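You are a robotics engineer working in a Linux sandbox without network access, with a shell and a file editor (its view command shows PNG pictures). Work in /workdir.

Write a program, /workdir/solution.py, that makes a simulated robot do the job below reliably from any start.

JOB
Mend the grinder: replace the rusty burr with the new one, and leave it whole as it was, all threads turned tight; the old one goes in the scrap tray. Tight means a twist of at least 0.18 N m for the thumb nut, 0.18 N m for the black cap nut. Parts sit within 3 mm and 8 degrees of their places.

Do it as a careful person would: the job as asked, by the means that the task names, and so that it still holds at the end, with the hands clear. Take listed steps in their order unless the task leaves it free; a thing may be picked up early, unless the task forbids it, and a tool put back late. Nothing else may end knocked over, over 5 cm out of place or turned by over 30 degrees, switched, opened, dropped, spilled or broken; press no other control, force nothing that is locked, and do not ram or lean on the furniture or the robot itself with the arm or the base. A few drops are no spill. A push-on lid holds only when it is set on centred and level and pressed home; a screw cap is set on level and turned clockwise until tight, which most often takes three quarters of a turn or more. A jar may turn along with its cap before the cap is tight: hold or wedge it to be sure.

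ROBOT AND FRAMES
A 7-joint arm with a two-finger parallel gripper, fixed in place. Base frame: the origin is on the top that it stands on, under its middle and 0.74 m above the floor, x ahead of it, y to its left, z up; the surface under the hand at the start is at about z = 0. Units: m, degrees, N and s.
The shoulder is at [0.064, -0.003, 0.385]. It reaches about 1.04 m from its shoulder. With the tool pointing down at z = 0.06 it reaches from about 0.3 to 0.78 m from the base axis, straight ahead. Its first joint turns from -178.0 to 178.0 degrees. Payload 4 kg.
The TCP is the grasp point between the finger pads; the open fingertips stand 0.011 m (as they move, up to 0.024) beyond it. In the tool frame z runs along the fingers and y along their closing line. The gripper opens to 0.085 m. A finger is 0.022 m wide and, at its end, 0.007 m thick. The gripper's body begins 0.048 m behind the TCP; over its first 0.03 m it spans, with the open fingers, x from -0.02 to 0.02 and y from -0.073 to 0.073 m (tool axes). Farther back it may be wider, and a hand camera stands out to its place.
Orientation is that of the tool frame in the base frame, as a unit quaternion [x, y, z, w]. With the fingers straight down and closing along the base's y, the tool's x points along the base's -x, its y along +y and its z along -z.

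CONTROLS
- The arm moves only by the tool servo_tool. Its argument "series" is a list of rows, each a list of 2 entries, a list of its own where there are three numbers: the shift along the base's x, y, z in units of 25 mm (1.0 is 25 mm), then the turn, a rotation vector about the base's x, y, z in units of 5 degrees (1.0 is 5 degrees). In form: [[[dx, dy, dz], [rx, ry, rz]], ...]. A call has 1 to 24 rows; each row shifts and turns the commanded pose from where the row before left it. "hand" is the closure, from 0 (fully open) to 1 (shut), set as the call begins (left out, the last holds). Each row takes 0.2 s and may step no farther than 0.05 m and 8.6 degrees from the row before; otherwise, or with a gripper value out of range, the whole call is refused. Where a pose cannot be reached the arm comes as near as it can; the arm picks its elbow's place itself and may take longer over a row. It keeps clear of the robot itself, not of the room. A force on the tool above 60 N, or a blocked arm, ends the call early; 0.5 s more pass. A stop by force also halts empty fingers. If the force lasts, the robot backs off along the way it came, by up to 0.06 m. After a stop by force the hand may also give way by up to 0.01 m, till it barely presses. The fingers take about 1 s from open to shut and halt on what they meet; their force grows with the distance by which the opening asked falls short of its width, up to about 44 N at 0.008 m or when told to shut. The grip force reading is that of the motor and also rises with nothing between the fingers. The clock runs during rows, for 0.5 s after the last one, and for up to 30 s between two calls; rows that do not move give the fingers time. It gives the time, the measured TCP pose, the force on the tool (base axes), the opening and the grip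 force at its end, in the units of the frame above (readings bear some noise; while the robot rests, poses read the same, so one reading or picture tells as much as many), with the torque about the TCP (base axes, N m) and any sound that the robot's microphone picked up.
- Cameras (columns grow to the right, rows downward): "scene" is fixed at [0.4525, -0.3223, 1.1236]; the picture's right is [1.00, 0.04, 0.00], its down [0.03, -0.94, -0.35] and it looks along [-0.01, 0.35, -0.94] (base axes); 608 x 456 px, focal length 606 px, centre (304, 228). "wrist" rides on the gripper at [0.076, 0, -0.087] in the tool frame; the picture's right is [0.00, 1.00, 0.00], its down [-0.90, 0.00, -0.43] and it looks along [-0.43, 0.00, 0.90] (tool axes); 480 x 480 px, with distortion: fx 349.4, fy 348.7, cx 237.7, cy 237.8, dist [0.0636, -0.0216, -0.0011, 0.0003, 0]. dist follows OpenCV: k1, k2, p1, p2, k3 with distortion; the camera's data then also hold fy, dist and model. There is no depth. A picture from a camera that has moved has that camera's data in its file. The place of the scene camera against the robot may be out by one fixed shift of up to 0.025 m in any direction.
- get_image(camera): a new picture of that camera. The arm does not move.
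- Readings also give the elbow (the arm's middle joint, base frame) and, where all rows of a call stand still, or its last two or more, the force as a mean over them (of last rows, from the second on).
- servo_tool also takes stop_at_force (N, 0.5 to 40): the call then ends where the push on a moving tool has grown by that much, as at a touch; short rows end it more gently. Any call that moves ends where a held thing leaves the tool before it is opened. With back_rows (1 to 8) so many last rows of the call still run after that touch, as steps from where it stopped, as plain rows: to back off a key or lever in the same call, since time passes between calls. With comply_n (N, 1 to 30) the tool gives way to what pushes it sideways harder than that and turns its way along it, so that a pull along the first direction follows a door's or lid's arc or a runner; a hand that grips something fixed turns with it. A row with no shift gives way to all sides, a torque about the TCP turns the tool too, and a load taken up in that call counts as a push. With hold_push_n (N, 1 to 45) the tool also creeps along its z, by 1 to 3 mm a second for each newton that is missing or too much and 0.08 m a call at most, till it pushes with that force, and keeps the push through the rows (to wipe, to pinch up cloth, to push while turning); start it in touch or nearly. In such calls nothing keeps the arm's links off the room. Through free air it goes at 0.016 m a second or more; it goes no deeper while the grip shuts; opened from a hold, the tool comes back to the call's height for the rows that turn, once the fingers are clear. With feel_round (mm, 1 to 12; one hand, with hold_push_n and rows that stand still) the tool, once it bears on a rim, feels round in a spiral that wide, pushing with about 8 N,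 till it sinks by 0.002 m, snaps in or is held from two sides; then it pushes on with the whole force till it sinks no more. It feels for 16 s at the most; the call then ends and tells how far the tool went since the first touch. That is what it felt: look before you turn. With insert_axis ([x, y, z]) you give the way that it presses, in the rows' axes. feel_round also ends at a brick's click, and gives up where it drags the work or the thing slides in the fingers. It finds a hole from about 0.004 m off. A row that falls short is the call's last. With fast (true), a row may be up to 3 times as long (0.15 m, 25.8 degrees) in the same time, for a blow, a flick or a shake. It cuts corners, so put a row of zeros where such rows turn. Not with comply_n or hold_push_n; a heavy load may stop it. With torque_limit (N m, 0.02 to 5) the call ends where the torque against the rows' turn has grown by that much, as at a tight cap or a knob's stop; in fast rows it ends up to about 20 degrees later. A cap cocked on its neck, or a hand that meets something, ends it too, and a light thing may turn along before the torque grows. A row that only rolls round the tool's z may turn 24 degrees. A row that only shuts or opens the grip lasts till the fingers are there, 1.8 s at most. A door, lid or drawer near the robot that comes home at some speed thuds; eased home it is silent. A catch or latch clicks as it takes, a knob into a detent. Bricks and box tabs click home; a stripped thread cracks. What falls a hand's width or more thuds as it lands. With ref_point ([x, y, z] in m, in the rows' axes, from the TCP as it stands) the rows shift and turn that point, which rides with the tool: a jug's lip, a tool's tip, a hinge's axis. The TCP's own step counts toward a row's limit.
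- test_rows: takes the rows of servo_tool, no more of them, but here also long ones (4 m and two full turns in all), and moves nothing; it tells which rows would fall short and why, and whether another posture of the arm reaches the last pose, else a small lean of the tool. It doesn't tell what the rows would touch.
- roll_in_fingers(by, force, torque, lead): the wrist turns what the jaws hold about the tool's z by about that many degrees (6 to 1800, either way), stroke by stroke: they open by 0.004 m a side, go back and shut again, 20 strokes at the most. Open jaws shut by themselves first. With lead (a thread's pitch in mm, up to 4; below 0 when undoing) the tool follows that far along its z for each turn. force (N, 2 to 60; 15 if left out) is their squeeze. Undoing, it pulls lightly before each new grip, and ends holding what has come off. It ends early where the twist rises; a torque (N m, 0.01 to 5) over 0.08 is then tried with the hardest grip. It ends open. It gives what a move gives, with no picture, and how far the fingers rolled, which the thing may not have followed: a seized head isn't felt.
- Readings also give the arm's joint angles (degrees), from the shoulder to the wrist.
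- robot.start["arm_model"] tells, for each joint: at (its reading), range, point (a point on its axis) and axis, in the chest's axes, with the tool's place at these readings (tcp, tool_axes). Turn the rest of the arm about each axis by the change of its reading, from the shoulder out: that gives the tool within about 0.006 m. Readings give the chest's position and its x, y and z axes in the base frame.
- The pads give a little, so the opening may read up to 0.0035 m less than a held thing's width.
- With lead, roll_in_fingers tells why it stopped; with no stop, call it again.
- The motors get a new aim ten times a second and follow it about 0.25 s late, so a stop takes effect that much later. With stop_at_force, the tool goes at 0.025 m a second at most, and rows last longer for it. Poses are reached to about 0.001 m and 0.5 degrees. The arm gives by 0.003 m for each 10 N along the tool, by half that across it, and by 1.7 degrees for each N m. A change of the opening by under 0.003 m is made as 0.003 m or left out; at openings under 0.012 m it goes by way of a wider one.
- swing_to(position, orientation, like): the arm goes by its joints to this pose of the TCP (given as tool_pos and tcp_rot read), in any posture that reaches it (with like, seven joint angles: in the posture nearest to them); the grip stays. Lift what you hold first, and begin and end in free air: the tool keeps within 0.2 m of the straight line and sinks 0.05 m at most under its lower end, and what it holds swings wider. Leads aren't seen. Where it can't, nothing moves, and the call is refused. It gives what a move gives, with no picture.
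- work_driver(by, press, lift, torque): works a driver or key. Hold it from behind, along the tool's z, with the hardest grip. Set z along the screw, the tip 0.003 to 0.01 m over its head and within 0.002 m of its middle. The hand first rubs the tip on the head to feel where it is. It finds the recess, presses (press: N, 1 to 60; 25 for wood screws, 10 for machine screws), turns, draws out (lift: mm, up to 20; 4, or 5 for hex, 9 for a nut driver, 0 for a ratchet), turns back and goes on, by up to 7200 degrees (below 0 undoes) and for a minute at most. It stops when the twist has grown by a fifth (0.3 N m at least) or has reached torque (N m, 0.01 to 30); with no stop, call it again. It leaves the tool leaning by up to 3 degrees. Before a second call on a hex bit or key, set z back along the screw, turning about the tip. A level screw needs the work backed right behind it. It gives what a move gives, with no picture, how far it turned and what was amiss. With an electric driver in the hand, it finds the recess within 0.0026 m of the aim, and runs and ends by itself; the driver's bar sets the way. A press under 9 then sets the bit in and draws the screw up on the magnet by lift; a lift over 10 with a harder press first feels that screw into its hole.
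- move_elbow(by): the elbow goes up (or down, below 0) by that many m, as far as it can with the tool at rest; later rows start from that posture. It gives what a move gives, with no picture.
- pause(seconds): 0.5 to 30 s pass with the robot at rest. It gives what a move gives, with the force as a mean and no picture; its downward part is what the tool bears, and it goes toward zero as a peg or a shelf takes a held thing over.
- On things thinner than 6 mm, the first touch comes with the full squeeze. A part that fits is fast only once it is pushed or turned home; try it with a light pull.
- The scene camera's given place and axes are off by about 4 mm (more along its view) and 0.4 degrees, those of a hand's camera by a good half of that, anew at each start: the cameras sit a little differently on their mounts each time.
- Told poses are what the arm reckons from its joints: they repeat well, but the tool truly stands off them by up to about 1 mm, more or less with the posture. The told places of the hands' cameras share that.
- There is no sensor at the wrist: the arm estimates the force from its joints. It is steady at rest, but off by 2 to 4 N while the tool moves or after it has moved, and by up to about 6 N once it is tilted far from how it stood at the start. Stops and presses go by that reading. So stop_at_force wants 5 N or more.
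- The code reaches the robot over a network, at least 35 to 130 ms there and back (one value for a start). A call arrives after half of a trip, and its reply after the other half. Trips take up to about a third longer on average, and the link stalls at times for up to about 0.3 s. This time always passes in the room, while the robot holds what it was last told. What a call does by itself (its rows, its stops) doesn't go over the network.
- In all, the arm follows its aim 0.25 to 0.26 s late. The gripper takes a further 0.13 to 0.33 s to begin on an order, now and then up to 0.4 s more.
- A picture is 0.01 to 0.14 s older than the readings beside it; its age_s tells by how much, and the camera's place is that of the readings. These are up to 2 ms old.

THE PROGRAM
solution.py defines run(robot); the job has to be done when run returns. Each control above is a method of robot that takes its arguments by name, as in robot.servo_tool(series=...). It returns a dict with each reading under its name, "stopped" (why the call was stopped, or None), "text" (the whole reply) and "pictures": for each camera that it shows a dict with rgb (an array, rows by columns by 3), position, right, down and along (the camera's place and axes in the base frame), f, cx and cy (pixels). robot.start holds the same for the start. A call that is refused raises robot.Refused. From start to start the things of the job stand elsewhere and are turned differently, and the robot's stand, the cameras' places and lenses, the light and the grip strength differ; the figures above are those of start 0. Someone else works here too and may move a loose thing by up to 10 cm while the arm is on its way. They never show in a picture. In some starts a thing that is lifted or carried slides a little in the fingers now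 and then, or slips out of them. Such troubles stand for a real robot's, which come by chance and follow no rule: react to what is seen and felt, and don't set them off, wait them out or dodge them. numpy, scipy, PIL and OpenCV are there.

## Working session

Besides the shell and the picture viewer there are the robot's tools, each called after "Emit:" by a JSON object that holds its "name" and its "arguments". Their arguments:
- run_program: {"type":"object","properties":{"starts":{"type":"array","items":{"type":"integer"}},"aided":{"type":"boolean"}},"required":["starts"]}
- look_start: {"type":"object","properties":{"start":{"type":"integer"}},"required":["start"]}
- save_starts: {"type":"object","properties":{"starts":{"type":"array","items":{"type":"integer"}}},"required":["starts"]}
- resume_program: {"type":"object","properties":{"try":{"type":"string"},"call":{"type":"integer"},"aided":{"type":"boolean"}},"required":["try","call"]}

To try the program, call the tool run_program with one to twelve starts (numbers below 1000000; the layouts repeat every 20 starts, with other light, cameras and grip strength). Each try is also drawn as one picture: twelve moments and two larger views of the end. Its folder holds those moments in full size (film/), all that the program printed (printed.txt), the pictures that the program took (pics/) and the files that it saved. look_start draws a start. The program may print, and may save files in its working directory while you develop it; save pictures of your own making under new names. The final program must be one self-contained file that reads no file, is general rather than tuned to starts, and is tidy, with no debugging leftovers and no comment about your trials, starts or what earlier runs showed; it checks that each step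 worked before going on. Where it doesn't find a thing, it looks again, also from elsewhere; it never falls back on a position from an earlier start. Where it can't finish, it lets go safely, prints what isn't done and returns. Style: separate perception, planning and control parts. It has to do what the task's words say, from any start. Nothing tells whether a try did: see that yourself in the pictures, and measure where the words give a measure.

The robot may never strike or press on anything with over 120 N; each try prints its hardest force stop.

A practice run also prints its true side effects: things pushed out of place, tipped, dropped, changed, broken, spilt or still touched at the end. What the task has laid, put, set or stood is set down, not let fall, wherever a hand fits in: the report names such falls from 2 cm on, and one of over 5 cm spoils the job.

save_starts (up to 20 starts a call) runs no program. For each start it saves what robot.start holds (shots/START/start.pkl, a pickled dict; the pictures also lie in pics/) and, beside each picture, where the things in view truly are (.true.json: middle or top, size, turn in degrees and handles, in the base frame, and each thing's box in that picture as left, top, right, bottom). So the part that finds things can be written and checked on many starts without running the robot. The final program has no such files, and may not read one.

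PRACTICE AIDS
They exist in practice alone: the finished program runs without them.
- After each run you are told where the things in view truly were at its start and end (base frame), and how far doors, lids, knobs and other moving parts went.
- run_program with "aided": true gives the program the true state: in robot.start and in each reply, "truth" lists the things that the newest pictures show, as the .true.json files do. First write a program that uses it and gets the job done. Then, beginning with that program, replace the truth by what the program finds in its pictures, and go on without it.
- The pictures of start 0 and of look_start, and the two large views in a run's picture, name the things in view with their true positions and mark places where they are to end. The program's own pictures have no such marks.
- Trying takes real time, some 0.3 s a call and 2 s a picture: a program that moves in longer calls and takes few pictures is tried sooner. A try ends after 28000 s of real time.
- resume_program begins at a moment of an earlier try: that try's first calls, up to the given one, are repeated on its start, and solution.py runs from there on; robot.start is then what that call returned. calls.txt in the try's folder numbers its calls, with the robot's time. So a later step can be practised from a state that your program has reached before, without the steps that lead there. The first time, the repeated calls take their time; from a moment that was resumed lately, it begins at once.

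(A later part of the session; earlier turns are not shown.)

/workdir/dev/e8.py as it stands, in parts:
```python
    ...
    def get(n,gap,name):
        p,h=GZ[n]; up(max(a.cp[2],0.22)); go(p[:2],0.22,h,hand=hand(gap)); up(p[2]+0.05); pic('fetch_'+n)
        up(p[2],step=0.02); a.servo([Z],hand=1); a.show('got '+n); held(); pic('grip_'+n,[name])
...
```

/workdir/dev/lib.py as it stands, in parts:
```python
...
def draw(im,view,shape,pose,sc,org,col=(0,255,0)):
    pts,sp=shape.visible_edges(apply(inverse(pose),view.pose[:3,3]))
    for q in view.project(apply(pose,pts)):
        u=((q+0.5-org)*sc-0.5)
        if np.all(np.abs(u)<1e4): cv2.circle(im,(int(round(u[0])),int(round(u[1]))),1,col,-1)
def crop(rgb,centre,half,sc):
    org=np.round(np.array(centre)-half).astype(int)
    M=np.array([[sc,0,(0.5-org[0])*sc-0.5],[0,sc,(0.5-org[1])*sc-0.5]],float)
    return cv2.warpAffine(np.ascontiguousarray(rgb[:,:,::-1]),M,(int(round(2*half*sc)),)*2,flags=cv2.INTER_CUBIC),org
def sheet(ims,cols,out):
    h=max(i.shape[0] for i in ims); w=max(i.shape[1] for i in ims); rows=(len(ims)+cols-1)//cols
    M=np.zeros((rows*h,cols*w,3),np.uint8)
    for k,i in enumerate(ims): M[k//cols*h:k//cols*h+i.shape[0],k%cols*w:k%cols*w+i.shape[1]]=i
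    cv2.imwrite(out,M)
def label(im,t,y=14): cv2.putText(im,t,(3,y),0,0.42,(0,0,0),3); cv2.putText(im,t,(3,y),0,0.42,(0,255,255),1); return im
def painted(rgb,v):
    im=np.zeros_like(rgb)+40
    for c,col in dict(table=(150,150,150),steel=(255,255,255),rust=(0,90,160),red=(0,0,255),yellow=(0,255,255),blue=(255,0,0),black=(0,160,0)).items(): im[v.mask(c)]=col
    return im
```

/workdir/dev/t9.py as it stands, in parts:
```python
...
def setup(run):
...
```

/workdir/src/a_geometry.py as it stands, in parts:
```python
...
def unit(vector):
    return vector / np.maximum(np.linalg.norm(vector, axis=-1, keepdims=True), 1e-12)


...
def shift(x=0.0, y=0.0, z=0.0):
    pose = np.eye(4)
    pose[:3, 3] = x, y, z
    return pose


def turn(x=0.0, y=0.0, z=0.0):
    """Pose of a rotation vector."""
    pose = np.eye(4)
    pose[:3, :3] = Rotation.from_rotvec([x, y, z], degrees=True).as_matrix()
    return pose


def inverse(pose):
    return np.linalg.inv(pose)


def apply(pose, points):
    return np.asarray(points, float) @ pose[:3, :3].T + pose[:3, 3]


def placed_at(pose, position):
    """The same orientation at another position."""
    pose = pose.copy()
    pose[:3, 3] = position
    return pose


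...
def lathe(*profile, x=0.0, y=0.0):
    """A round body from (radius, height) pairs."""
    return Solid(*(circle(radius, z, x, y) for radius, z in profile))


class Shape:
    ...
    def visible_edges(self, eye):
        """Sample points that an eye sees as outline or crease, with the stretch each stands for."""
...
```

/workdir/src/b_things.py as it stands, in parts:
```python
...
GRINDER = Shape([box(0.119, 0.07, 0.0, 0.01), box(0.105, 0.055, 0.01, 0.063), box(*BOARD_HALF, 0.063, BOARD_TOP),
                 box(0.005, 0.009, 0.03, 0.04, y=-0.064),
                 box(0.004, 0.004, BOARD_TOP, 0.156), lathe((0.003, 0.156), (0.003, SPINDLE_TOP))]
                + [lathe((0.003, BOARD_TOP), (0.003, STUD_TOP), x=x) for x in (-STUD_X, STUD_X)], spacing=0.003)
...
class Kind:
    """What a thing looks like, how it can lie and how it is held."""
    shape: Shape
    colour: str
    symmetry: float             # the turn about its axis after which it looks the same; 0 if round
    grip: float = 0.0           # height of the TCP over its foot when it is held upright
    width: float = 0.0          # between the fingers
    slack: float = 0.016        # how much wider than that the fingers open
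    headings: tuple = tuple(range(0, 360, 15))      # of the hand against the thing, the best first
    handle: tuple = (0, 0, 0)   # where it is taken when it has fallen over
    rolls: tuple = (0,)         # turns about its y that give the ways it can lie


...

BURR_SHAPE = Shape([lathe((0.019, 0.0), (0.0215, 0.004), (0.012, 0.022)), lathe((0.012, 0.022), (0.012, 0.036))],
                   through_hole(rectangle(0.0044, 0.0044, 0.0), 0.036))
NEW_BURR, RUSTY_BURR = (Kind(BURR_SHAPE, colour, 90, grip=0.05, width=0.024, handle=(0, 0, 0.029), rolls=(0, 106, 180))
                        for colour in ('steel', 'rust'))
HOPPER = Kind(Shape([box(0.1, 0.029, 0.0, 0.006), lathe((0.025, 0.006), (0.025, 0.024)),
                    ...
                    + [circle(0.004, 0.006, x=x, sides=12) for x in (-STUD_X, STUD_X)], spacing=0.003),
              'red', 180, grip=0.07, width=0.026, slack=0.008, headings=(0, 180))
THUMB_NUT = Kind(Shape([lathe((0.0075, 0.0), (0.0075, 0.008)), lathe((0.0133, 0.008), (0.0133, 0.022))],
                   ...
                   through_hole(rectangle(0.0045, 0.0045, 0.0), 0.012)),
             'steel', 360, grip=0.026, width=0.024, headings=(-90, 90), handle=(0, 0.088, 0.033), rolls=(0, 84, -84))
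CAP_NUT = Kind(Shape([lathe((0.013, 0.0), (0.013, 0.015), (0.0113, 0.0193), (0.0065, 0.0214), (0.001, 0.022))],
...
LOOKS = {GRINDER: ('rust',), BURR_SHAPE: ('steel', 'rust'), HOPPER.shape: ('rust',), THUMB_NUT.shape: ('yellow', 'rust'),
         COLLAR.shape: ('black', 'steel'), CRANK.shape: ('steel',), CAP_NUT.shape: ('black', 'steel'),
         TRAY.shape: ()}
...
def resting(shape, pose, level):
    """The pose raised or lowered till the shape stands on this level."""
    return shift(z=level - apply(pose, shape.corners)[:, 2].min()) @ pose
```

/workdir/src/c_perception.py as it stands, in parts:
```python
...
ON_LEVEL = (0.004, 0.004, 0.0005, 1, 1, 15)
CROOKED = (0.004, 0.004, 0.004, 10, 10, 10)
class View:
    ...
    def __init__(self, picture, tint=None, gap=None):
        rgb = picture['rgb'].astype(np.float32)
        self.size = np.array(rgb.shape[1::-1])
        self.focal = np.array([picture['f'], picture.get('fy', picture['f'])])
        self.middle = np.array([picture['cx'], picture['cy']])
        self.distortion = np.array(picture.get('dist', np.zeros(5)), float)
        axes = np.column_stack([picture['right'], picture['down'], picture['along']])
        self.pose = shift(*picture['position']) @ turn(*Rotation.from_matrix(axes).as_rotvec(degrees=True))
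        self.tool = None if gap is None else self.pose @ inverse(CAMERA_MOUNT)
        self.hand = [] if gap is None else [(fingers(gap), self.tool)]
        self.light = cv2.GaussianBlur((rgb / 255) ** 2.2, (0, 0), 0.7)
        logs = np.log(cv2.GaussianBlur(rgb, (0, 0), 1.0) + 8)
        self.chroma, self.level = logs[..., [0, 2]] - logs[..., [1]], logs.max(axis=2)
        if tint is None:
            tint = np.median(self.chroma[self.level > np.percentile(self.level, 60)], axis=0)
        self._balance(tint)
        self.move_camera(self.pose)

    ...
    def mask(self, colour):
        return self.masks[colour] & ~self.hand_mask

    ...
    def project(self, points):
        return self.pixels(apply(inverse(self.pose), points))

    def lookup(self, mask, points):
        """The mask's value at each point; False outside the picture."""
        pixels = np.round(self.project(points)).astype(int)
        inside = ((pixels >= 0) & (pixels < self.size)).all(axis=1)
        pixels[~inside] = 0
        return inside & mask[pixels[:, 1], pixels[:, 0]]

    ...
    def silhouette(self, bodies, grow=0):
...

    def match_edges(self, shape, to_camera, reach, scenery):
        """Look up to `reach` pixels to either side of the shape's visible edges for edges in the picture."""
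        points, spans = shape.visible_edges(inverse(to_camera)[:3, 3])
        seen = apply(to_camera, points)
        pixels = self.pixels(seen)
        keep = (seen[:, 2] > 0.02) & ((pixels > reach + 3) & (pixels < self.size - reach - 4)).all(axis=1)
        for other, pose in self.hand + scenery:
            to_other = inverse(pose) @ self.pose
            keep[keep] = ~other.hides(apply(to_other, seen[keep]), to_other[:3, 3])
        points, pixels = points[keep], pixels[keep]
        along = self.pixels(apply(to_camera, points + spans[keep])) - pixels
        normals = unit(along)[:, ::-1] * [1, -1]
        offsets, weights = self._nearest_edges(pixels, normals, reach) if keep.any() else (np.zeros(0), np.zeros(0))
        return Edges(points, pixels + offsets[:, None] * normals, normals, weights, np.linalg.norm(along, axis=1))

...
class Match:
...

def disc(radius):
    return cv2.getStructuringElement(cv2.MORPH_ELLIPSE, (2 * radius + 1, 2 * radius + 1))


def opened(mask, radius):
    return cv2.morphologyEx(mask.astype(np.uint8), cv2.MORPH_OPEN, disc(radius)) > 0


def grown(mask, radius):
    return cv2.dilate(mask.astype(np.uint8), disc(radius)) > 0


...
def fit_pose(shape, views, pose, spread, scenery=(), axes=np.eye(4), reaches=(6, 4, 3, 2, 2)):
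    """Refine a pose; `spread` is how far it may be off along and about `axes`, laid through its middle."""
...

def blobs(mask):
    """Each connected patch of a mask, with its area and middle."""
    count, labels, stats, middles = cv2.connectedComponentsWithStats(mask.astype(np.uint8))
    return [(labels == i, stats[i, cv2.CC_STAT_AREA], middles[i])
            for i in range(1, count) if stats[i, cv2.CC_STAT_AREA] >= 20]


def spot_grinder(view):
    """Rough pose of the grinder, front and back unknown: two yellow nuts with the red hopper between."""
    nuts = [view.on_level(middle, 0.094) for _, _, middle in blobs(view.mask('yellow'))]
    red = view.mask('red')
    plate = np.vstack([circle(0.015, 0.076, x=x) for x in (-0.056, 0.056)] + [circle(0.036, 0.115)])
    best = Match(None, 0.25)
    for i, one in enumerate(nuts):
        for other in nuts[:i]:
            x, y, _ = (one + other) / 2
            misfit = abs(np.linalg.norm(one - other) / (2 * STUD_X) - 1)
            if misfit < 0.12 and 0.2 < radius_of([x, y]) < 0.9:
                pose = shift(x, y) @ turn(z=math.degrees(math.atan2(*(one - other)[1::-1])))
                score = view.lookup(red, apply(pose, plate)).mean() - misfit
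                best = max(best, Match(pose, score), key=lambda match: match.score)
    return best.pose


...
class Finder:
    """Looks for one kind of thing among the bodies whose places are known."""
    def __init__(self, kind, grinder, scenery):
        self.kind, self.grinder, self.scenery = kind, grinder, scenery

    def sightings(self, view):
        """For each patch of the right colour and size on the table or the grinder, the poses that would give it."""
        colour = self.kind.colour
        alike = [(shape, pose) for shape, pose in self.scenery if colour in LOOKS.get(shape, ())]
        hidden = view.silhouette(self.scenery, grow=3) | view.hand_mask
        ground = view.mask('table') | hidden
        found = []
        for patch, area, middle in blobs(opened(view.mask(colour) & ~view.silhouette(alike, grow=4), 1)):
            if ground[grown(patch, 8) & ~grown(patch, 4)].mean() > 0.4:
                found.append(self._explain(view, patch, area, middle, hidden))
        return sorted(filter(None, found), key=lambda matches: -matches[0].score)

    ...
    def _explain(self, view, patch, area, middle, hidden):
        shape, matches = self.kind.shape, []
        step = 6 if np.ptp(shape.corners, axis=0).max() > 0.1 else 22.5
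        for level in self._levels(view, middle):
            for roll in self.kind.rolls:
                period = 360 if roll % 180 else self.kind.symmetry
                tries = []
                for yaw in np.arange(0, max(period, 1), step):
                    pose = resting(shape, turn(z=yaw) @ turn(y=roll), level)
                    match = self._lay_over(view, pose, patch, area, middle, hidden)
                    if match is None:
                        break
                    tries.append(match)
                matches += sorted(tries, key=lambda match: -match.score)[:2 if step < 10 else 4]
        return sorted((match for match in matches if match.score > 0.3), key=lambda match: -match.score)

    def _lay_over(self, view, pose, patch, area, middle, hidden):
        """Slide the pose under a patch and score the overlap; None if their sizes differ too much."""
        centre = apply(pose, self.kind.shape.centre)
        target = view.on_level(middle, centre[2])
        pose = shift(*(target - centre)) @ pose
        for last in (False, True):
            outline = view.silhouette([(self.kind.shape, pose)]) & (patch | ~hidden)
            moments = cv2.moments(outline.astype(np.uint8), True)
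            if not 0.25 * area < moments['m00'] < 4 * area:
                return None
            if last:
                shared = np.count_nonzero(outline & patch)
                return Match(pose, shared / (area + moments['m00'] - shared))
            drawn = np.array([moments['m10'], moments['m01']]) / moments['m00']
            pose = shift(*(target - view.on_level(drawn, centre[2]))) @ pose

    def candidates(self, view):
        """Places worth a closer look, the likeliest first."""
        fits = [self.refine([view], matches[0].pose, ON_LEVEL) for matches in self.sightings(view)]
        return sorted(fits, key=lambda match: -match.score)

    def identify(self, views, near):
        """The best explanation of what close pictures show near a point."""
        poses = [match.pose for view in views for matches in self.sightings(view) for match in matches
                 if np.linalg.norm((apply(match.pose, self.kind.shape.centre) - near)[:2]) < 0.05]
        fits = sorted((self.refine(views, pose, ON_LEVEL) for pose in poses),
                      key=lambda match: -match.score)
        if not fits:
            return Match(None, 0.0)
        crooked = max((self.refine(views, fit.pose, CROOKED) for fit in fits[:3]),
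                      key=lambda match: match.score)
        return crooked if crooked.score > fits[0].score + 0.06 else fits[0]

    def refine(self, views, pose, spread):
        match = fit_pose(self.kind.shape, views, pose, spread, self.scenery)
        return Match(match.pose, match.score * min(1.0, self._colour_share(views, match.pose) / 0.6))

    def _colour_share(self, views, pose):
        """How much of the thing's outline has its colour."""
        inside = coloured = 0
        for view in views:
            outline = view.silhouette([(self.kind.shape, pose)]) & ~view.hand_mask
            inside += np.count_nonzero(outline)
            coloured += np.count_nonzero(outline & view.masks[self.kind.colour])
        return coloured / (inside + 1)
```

View /workdir/v/b.png

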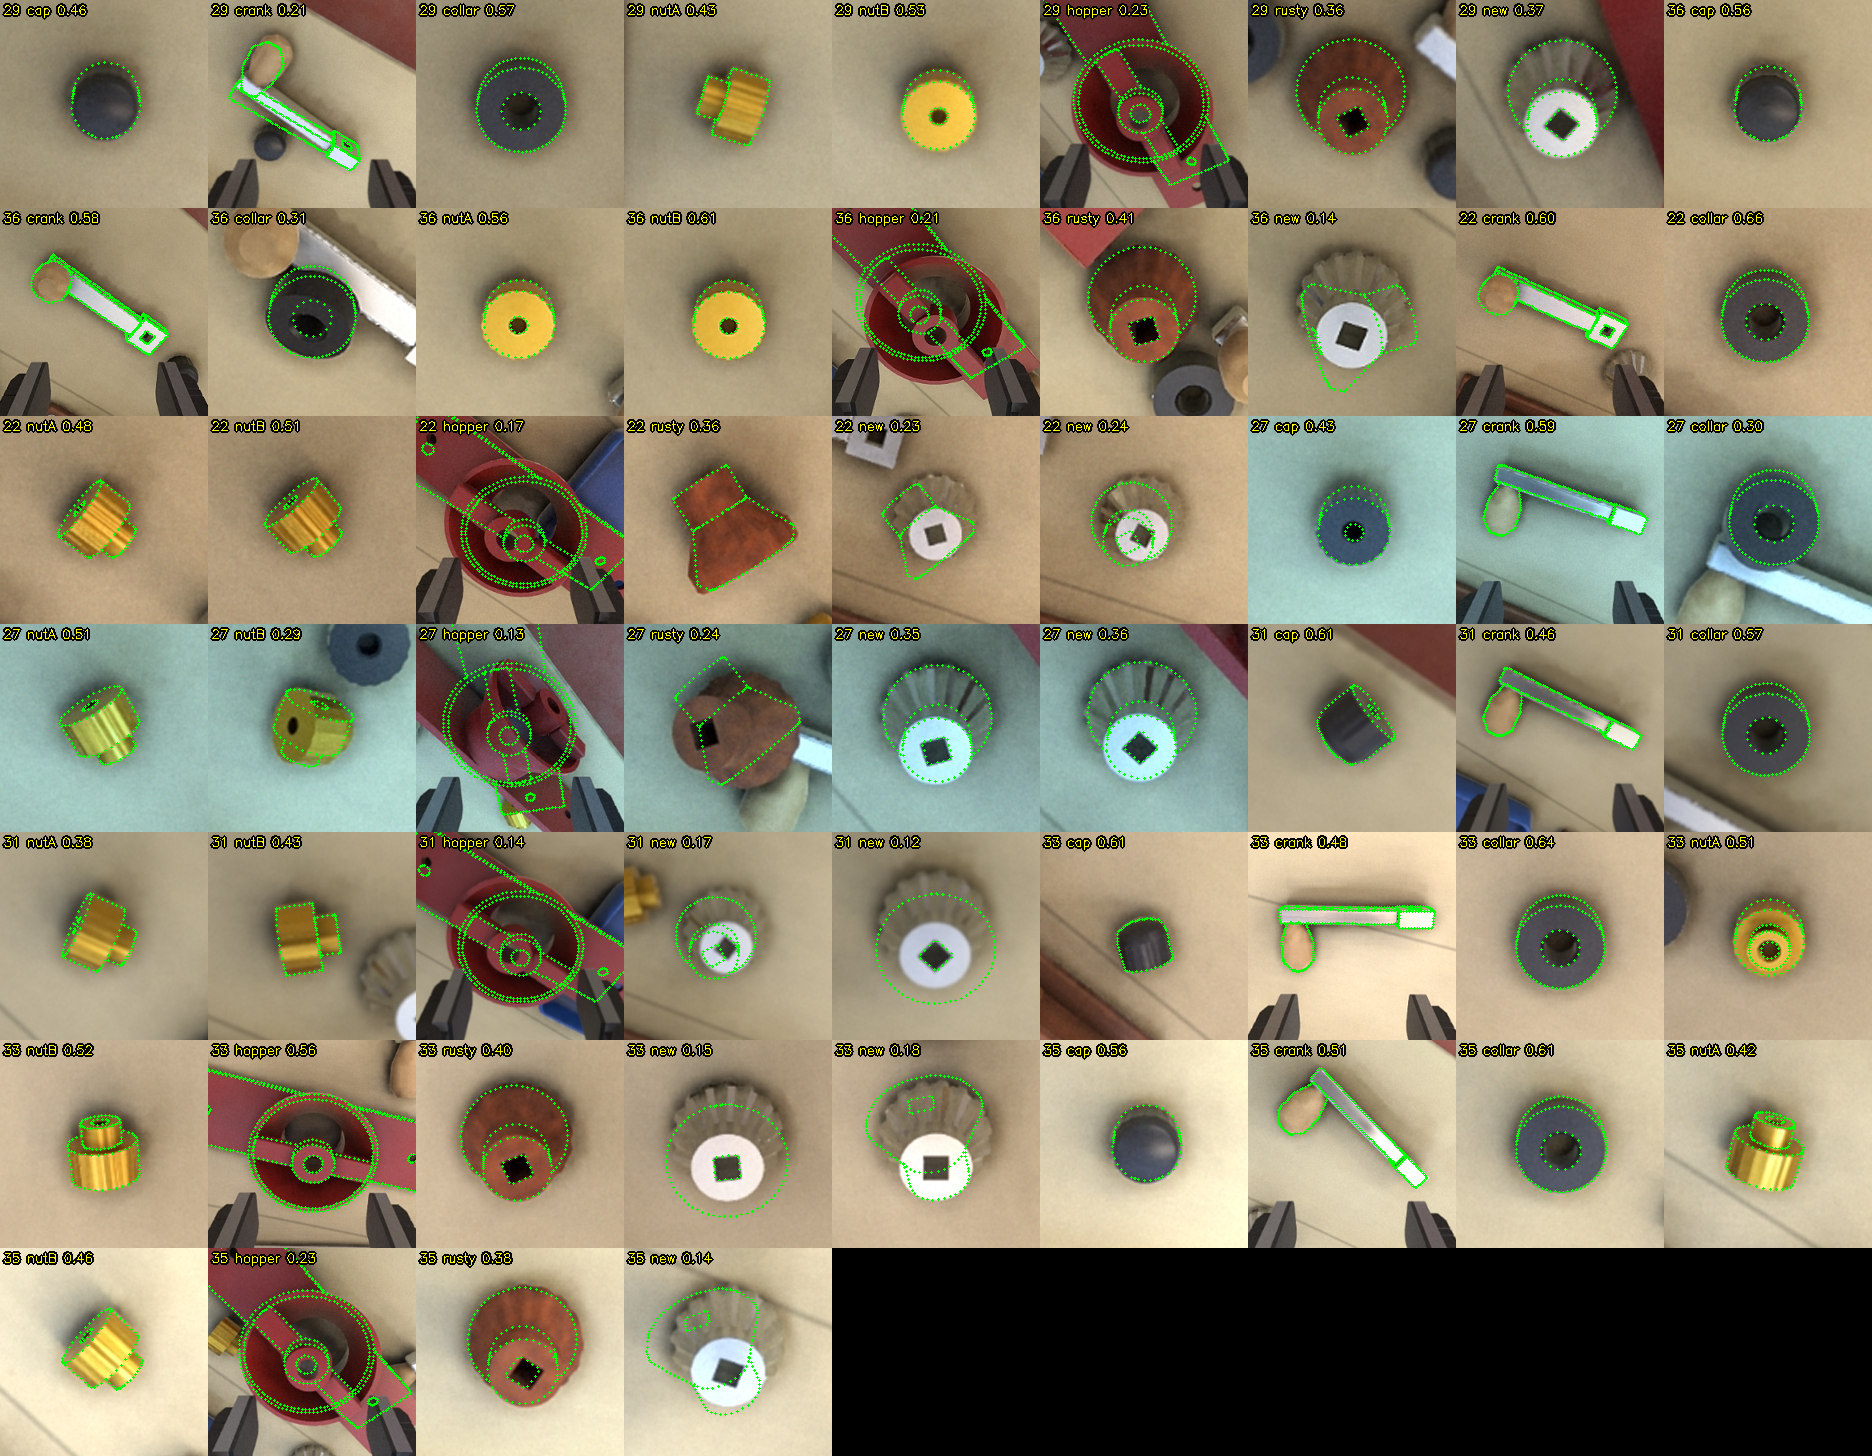

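```bash
cd /workdir && python3 - <<'E'
s=open('src/c_perception.py').read()
s=s.replace('''        self.chroma, self.level =''','''        across, down = (cv2.Sobel(logs, cv2.CV_32F, *order) / 8 for order in ((1, 0), (0, 1)))
        self.slopes = np.dstack([(a * b).mean(axis=2) for a, b in ((across, across), (across, down), (down, down))])
        self.chroma, self.level =''')
s=s.replace('''    def match_edges(self, shape, to_camera, reach, scenery):''','''    def edge_support(self, shape, pose, offsets):
        """How much of the shape's edges would lie on the picture's, for each offset of its position."""
        points, spans = shape.visible_edges(apply(inverse(pose), self.pose[:3, 3]))
        every = slice(None, None, len(points) // 120 + 1)
        pixels = self.project(apply(pose, points[every]))
        along = self.project(apply(pose, points[every] + spans[every])) - pixels
        x, y = unit(along).T
        centre = apply(pose, [shape.centre])
        moved = (pixels + (self.project(centre + offsets) - self.project(centre))[:, None]).astype(np.float32)
        slopes = cv2.remap(self.slopes * ~self.hand_mask[..., None], moved[..., 0], moved[..., 1], cv2.INTER_LINEAR)
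        energy = np.maximum((slopes * np.column_stack([y * y, -2 * x * y, x * x])).sum(axis=2), 0)
        return energy / (energy + 0.05 ** 2) @ np.linalg.norm(along, axis=1)

    def match_edges(self, shape, to_camera, reach, scenery):''')
s=s.replace('''def blobs(mask):''','''def slide(shape, views, pose, reach=0.012):
    """Shift a pose sideways to where the shape's edges meet the most edges of the pictures."""
    steps = np.linspace(-reach, reach, 25)
    offsets = np.array([[x, y, 0.0] for x in steps for y in steps])
    return shift(*offsets[sum(view.edge_support(shape, pose, offsets) for view in views).argmax()]) @ pose


def blobs(mask):''')
a=s.index('    def candidates(self, view):')
s=s[:a]+'''    def candidates(self, view):
        """Places worth a closer look, the likeliest first."""
        fits = [best(self.track([view], match.pose) for match in matches[:3]) for matches in self.sightings(view)]
        return sorted(fits, key=lambda match: -match.score)

    def identify(self, views, near):
        """The best explanation of what close pictures show near a point."""
        shape = self.kind.shape
        poses = [match.pose for view in views for matches in self.sightings(view) for match in matches
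                 if np.linalg.norm((apply(match.pose, shape.centre) - near)[:2]) < 0.05]
        fits = sorted((self.track(views, pose) for pose in poses), key=lambda match: -match.score)
        if not fits or fits[0].score > self.kind.sure + 0.1:
            return best(fits)
        chance = np.random.default_rng(0)
        crooked = []
        for i in range(60):
            pose = fits[i % min(len(fits), 4)].pose
            centre, foot = apply(pose, shape.centre), apply(pose, shape.corners)[:, 2].min()
            axes = placed_at(pose, centre)
            reach = np.minimum(30, np.degrees(0.015 / np.abs(shape.corners - shape.centre).max(axis=0)[[1, 0]]))
            pose = axes @ turn(*chance.uniform(-reach, reach)) @ inverse(axes) @ pose
            pose = resting(shape, pose, foot + chance.choice([0, 0, 0.01, 0.02]))
            crooked.append(self.refine(views, slide(shape, views, pose), CROOKED))
        crooked = best(self.refine(views, match.pose, CROOKED)
                       for match in sorted(crooked, key=lambda match: -match.score)[:5])
        return crooked if crooked.score > fits[0].score + 0.06 else fits[0]

    def track(self, views, pose):
        """Fit a thing that lies as the pose says, but maybe a little to one side."""
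        return self.refine(views, slide(self.kind.shape, views, pose), ON_LEVEL)

    def refine(self, views, pose, spread):
        match = fit_pose(self.kind.shape, views, pose, spread, self.scenery)
        return Match(match.pose, match.score * self._colour_agreement(views, match.pose))

    def _colour_agreement(self, views, pose):
        """1 if the thing's colour fills its outline and ends there, else less."""
        shared = either = 0
        for view in views:
            outline = view.silhouette([(self.kind.shape, pose)])
            colour = view.mask(self.kind.colour)
            shared += np.count_nonzero(outline & colour)
            either += np.count_nonzero((outline & ~view.hand_mask) | (self._patches(view) & grown(outline, 8)))
        return min(1.0, shared / (either + 1) / self.kind.fill)
'''
s=s.replace('''        self.kind, self.grinder, self.scenery = kind, grinder, scenery
''','''        self.kind, self.grinder, self.scenery = kind, grinder, scenery
        self._patches = lru_cache(maxsize=None)(self._unexplained)

    def _unexplained(self, view):
        """Pixels of the thing's colour that no known body accounts for."""
        alike = [(shape, pose) for shape, pose in self.scenery if self.kind.colour in LOOKS[shape]]
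        return opened(view.mask(self.kind.colour) & ~view.silhouette(alike, grow=4), 1)
''')
s=s.replace('''        colour = self.kind.colour
        alike = [(shape, pose) for shape, pose in self.scenery if colour in LOOKS.get(shape, ())]
''','').replace("blobs(opened(view.mask(colour) & ~view.silhouette(alike, grow=4), 1))","blobs(self._patches(view))")
s=s.replace("if not 0.25 * area < moments['m00'] < 4 * area:","if not 0.25 * area < moments['m00'] < 3 * area / self.kind.fill:").replace("if match.score > 0.3), key","if match.score > 0.35 * self.kind.fill), key")
s=s.replace('''def disc(radius):''','''def best(matches):
    return max(matches, key=lambda match: match.score, default=Match(None, 0.0))


def disc(radius):''')
s=s.replace('''    best = Match(None, 0.25)
''','''    matches = [Match(None, 0.25)]
''').replace('''                score = view.lookup(red, apply(pose, plate)).mean() - misfit
                best = max(best, Match(pose, score), key=lambda match: match.score)
    return best.pose''','''                matches.append(Match(pose, view.lookup(red, apply(pose, plate)).mean() - misfit))
    return best(matches).pose''')
open('src/c_perception.py','w').write(s)
s=open('src/b_things.py').read()
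s=s.replace('''    grip: float = 0.0 ''','''    fill: float = 0.8           # the share of its outline that shows this colour
    sure: float = 0.33          # the score from which a fit is believed
    grip: float = 0.0 ''')
s=s.replace("(Kind(BURR_SHAPE, colour, 90, grip=0.05,","(Kind(BURR_SHAPE, colour, 90, fill, 0.25, grip=0.05,").replace("for colour in ('steel', 'rust'))","for colour, fill in (('steel', 0.35), ('rust', 0.7)))").replace("'steel', 360, grip","'steel', 360, fill=0.5, grip").replace("'red', 180, grip","'red', 180, fill=0.6, grip")
open('src/b_things.py','w').write(s)
E
(python3 dev/t9.py 29 36 22 27 > /tmp/o1; cp v/b.png v/c.png) & (sleep 1; sed 's#v/b.png#v/d.png#; s#t9.py#t9b.py#' dev/t9.py > dev/t9b.py; python3 dev/t9b.py 31 33 35 > /tmp/o2); wait; cut -c1-150 /tmp/o1 /tmp/o2
```

```text
29 score 0.54 [0.55 0.87 0.12] -0.2
   cap 0.46 rival 0.15 [0.22 0.93 0.28] tilt 0 0 yaw -2 -124.0 3.7 [(0.51, 0)]
   crank 0.52 rival 0.21 [0.81 1.67 0.32] tilt 80 82 yaw 80 171.0 5.8 [(0.59, 2), (0.22, 226), (0.12, 320)]
   collar 0.57 rival 0.29 [0.03 0.37 0.67] tilt 0 0 yaw -4 147.0 3.0 [(0.46, 0), (0.18, 99)]
   nutA 0.43 rival  [0.61 0.36 0.15] tilt 89 90 yaw -11 79.0 2.6 [(0.35, 1)]
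   nutB 0.53 rival  [0.59 0.18 0.49] tilt 0 0 yaw -1 -141.0 0.6 [(0.51, 0)]
   hopper 0.53 rival  [-0.11  0.02  0.47] tilt 9 9 yaw -2 178.0 4.6 [(0.34, 6), (0.21, 139)]
   rusty 0.36 rival  [-0.24 -0.04  0.65] tilt 2 0 yaw 57 147.0 1.1 [(0.41, 1), (0.15, 238)]
   new 0.37 rival 0.14 [0.94 0.51 0.75] tilt 1 0 yaw 26 26.0 6.7 [(0.32, 8), (0.18, 272), (0.12, 100), (0.07, 99)]
36 score 0.62 [ 0.38 -0.76 -0.29] -0.04
   cap 0.56 rival 0.16 [ 0.23 -0.55  0.24] tilt 1 0 yaw 3 -124.0 3.6 [(0.56, 0)]
   crank 0.59 rival 0.22 [ 0.32 -0.17  1.21] tilt 0 0 yaw 90 180.0 7.4 [(0.66, 0), (0.24, 161), (0.15, 145), (0.1, 207), (0.09, 404), (0.08, 76), (0.0
   collar 0.65 rival 0.32 [ 0.83 -0.6   0.4 ] tilt 29 30 yaw -4 160.0 5.2 [(0.4, 1), (0.17, 98)]
   nutA 0.57 rival  [ 0.17 -1.2   0.32] tilt 0 0 yaw -7 -127.0 0.6 [(0.62, 0)]
   nutB 0.61 rival  [ 0.76 -0.59  0.34] tilt 0 0 yaw -2 -128.0 0.7 [(0.69, 101), (0.61, 0)]
   hopper 0.6 rival  [ 0.07 -0.56 -0.19] tilt 0 0 yaw 0 180.0 5.8 [(0.33, 7), (0.21, 156)]
   rusty 0.41 rival  [-0.55 -0.44  0.37] tilt 2 0 yaw 57 147.0 1.2 [(0.44, 1)]
   new 0.33 rival 0.06 [ 0.59 -1.01  1.02] tilt 0 0 yaw 12 102.0 8.6 [(0.32, 8), (0.32, 115), (0.17, 407), (0.16, 94), (0.09, 99), (0.05, 138), (0.03,
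22 score 0.59 [-0.8  -2.23  0.06] 0.05
   crank 0.6 rival 0.21 [-0.78 -2.24  1.35] tilt 1 0 yaw 92 -178.0 6.9 [(0.6, 2), (0.19, 169), (0.15, 415), (0.08, 438), (0.06, 98)]
   collar 0.66 rival 0.31 [-0.15 -2.19  0.64] tilt 0 0 yaw -1 106.0 2.9 [(0.61, 2), (0.23, 394)]
   nutA 0.48 rival  [-0.1  -2.17  0.31] tilt 90 90 yaw 178 -92.0 0.5 [(0.44, 2)]
   nutB 0.51 rival  [ 0.2  -1.62  0.51] tilt 90 90 yaw -174 -85.0 0.6 [(0.44, 0), (0.25, 174)]
   hopper 0.41 rival  [-0.78 -1.26  1.64] tilt 12 14 yaw 5 -175.0 4.9 [(0.23, 18)]
   rusty 0.35 rival  [-0.23 -2.56 -0.39] tilt 106 109 yaw 165 24.0 3.0 [(0.35, 3)]
   new 0.39 rival 0.18 [ 0.   -2.49  0.18] tilt 0 0 yaw 36 127.0 8.7 [(0.28, 0), (0.27, 326), (0.25, 82), (0.22, 118), (0.13, 433), (0.11, 428), (0.11
   new 0.39 rival 0.18 [-0.45 -2.89  0.52] tilt 0 0 yaw 79 81.0 7.6 [(0.29, 6), (0.28, 325), (0.23, 110), (0.12, 414), (0.11, 203), (0.09, 430), (0.04
27 score 0.57 [ 0.41 -0.22  0.02] -0.22
   cap 0.5 rival 0.24 [-2.76  0.67  4.18] tilt 157 180 yaw -3 -40.0 5.6 [(0.5, 3), (0.08, 355)]
   crank 0.52 rival 0.21 [ 1.13 -0.36  1.23] tilt 83 82 yaw 101 -170.0 7.4 [(0.65, 1), (0.32, 302), (0.09, 163), (0.08, 100)]
   collar 0.58 rival 0.29 [ 0.59 -0.39  2.18] tilt 35 35 yaw 14 146.0 5.5 [(0.4, 2)]
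   nutA 0.51 rival  [ 0.31 -0.54  0.17] tilt 90 90 yaw 161 -109.0 0.6 [(0.55, 0)]
   nutB 0.31 rival  [-0.92 -0.92  1.57] tilt 90 58 yaw 91 -102.0 2.5 [(0.33, 2)]
   hopper 0.13 rival  [-2.12  6.26 -6.3 ] tilt 1 74 yaw 144 -177.0 4.8 [(0.15, 25), (0.08, 91)]
   rusty 0.3 rival  [  4.64  -3.68 -12.87] tilt 150 32 yaw 48 141.0 3.2 [(0.39, 317), (0.29, 3)]
   new 0.36 rival 0.08 [ 0.64 -0.43  1.31] tilt 0 0 yaw 70 71.0 6.6 [(0.29, 8), (0.13, 222), (0.12, 113), (0.07, 125)]
   new 0.36 rival 0.07 [-0.69 -0.65  0.52] tilt 1 0 yaw 4 5.0 7.7 [(0.32, 6), (0.24, 375), (0.19, 95), (0.19, 80), (0.12, 125), (0.12, 161), (0.1, 181
31 score 0.53 [-0.76 -0.58 -0.22] -0.15
   cap 0.62 rival 0.19 [-0.11 -0.31  0.61] tilt 91 90 yaw -106 -16.0 3.6 [(0.55, 0), (0.19, 418), (0.16, 414)]
   crank 0.46 rival 0.17 [-0.9  -1.07  0.49] tilt 82 82 yaw 101 -169.0 9.0 [(0.48, 1), (0.2, 159), (0.12, 96), (0.11, 190), (0.1, 410), (0.09, 408), (
   collar 0.57 rival 0.29 [-0.69 -0.65  0.28] tilt 0 180 yaw -1 -94.0 3.3 [(0.51, 0), (0.29, 132), (0.09, 420), (0.08, 412), (0.04, 231)]
   nutA 0.38 rival  [-0.74 -0.29  0.26] tilt 90 90 yaw -157 113.0 2.6 [(0.28, 4)]
   nutB 0.43 rival  [-0.9  -1.11 -0.22] tilt 89 90 yaw -145 125.0 2.7 [(0.45, 251), (0.27, 3)]
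   hopper 0.4 rival  [-0.25 -0.54  0.49] tilt 11 12 yaw 5 -175.0 4.8 [(0.25, 6)]
   new 0.32 rival 0.05 [-0.62 -1.09  0.46] tilt 1 0 yaw -13 75.0 12.7 [(0.29, 214), (0.27, 132), (0.23, 419), (0.22, 4), (0.21, 417), (0.2, 112), (0.1
   new 0.3 rival 0.02 [-0.67 -0.73  0.59] tilt 1 0 yaw 70 71.0 9.0 [(0.32, 210), (0.29, 422), (0.25, 426), (0.23, 9), (0.2, 168), (0.19, 88), (0.18, 2
33 score 0.62 [-1.35 -0.96 -0.17] -0.21
   cap 0.59 rival 0.24 [-2.42 -1.33  0.58] tilt 90 86 yaw 54 134.0 3.5 [(0.61, 2), (0.24, 405), (0.13, 399)]
   crank 0.5 rival 0.21 [-2.29 -1.9   0.49] tilt 83 82 yaw 15 105.0 5.1 [(0.61, 2), (0.29, 325), (0.21, 207)]
   collar 0.64 rival 0.32 [-1.63 -1.16  0.68] tilt 0 180 yaw 2 -71.0 2.7 [(0.62, 2), (0.26, 114)]
   nutA 0.51 rival  [-1.29 -0.94  0.23] tilt 179 180 yaw -1 -148.0 0.6 [(0.45, 1)]
   nutB 0.52 rival  [-0.71 -1.35  0.46] tilt 90 90 yaw -88 2.0 0.6 [(0.55, 1)]
   hopper 0.56 rival  [-1.6  -0.9   0.06] tilt 0 0 yaw 90 90.0 0.8 [(0.67, 2)]
   rusty 0.4 rival  [-1.49 -2.18  0.98] tilt 2 0 yaw 33 -146.0 1.1 [(0.39, 3)]
   new 0.38 rival 0.05 [-0.82 -1.5   0.98] tilt 1 0 yaw 75 77.0 6.5 [(0.34, 7), (0.17, 400), (0.17, 194), (0.14, 180), (0.06, 169)]
   new 0.38 rival 0.04 [-0.49 -1.03  0.76] tilt 0 0 yaw -10 170.0 5.3 [(0.32, 230), (0.28, 7), (0.19, 393), (0.1, 137), (0.05, 156)]
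35 score 0.54 [ 0.27 -0.08 -0.24] -0.19
   cap 0.55 rival 0.16 [ 0.12 -0.82  0.8 ] tilt 0 0 yaw 2 164.0 3.2 [(0.36, 1)]
   crank 0.46 rival 0.2 [-1.35 -0.    1.27] tilt 83 82 yaw -14 76.0 7.8 [(0.54, 1), (0.24, 197), (0.23, 210), (0.12, 399), (0.12, 106), (0.07, 187)]
   collar 0.6 rival 0.25 [ 0.36 -0.03  1.1 ] tilt 1 0 yaw -3 129.0 3.1 [(0.62, 0), (0.14, 61)]
   nutA 0.42 rival  [-0.62 -0.02  1.88] tilt 90 90 yaw -160 -70.0 2.7 [(0.16, 3)]
   nutB 0.46 rival  [ 0.66 -0.75  1.94] tilt 90 90 yaw 93 4.0 0.7 [(0.52, 74), (0.47, 0)]
   hopper 0.48 rival  [ 0.2  -0.91  0.89] tilt 8 8 yaw 85 85.0 5.8 [(0.34, 3), (0.2, 134)]
   rusty 0.38 rival  [ 0.07 -0.67  1.84] tilt 0 0 yaw 65 66.0 1.0 [(0.43, 0)]
   new 0.32 rival 0.04 [-0.24 -0.2   1.47] tilt 2 0 yaw 93 93.0 9.3 [(0.23, 7), (0.21, 140), (0.14, 159), (0.13, 145), (0.12, 72), (0.1, 107)]
   new 0.23 rival 0.14 [ -3.63 -28.4   -1.08] tilt 106 0 yaw 27 51.0 8.3 [(0.27, 17), (0.25, 147), (0.15, 130), (0.14, 144), (0.09, 110), (0.08, 96), 
```

```bash
cd /workdir && python3 - <<'E'
s=open('src/b_things.py').read()
s=s.replace("lathe((0.019, 0.0), (0.0215, 0.004), (0.012, 0.022)), lathe((0.012, 0.022), (0.012, 0.036))","lathe((0.019, 0.0), (0.0215, 0.004), (0.011, 0.024)), lathe((0.012, 0.018), (0.012, 0.036))")
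open('src/b_things.py','w').write(s)
E
cat > dev/t10.py <<'E'
exec(open('/workdir/dev/t9.py').read())
ims=[]
for run in '29 36 22 27 31 33 35'.split():
    rec,G0,m,corr,V=setup('011_start'+run); G=m.pose
    for i,r in enumerate(rec):
        if r[0]=='view_new' and not rec[i-1][0].startswith('view_'):
            for k in (1,):
                v=V(rec[i+k]); c=[t for t in rec[i+k][2] if t['name']=='new burr'][0]
                f=Finder(NEW_BURR,G,[(GRINDER,G)]); P=shift(*c['centre'][:2])@turn(z=c['yaw'])
                b=f.track([V(rec[i+1]),V(rec[i+2])],P)
                q=v.project(np.array([c['centre']]))[0]
                im,org=crop(rec[i+k][1]['rgb'],q,80,1.3); draw(im,v,BURR_SHAPE,b.pose,1.3,org); ims.append(label(im,f'{run} {b.score:.2f}'))
                ims.append(crop(painted(rec[i+k][1]['rgb'],v)[:,:,::-1],q,80,1.3)[0])
sheet(ims,8,'v/b.png')
E
python3 dev/t10.py
```

```text
(no output)
```

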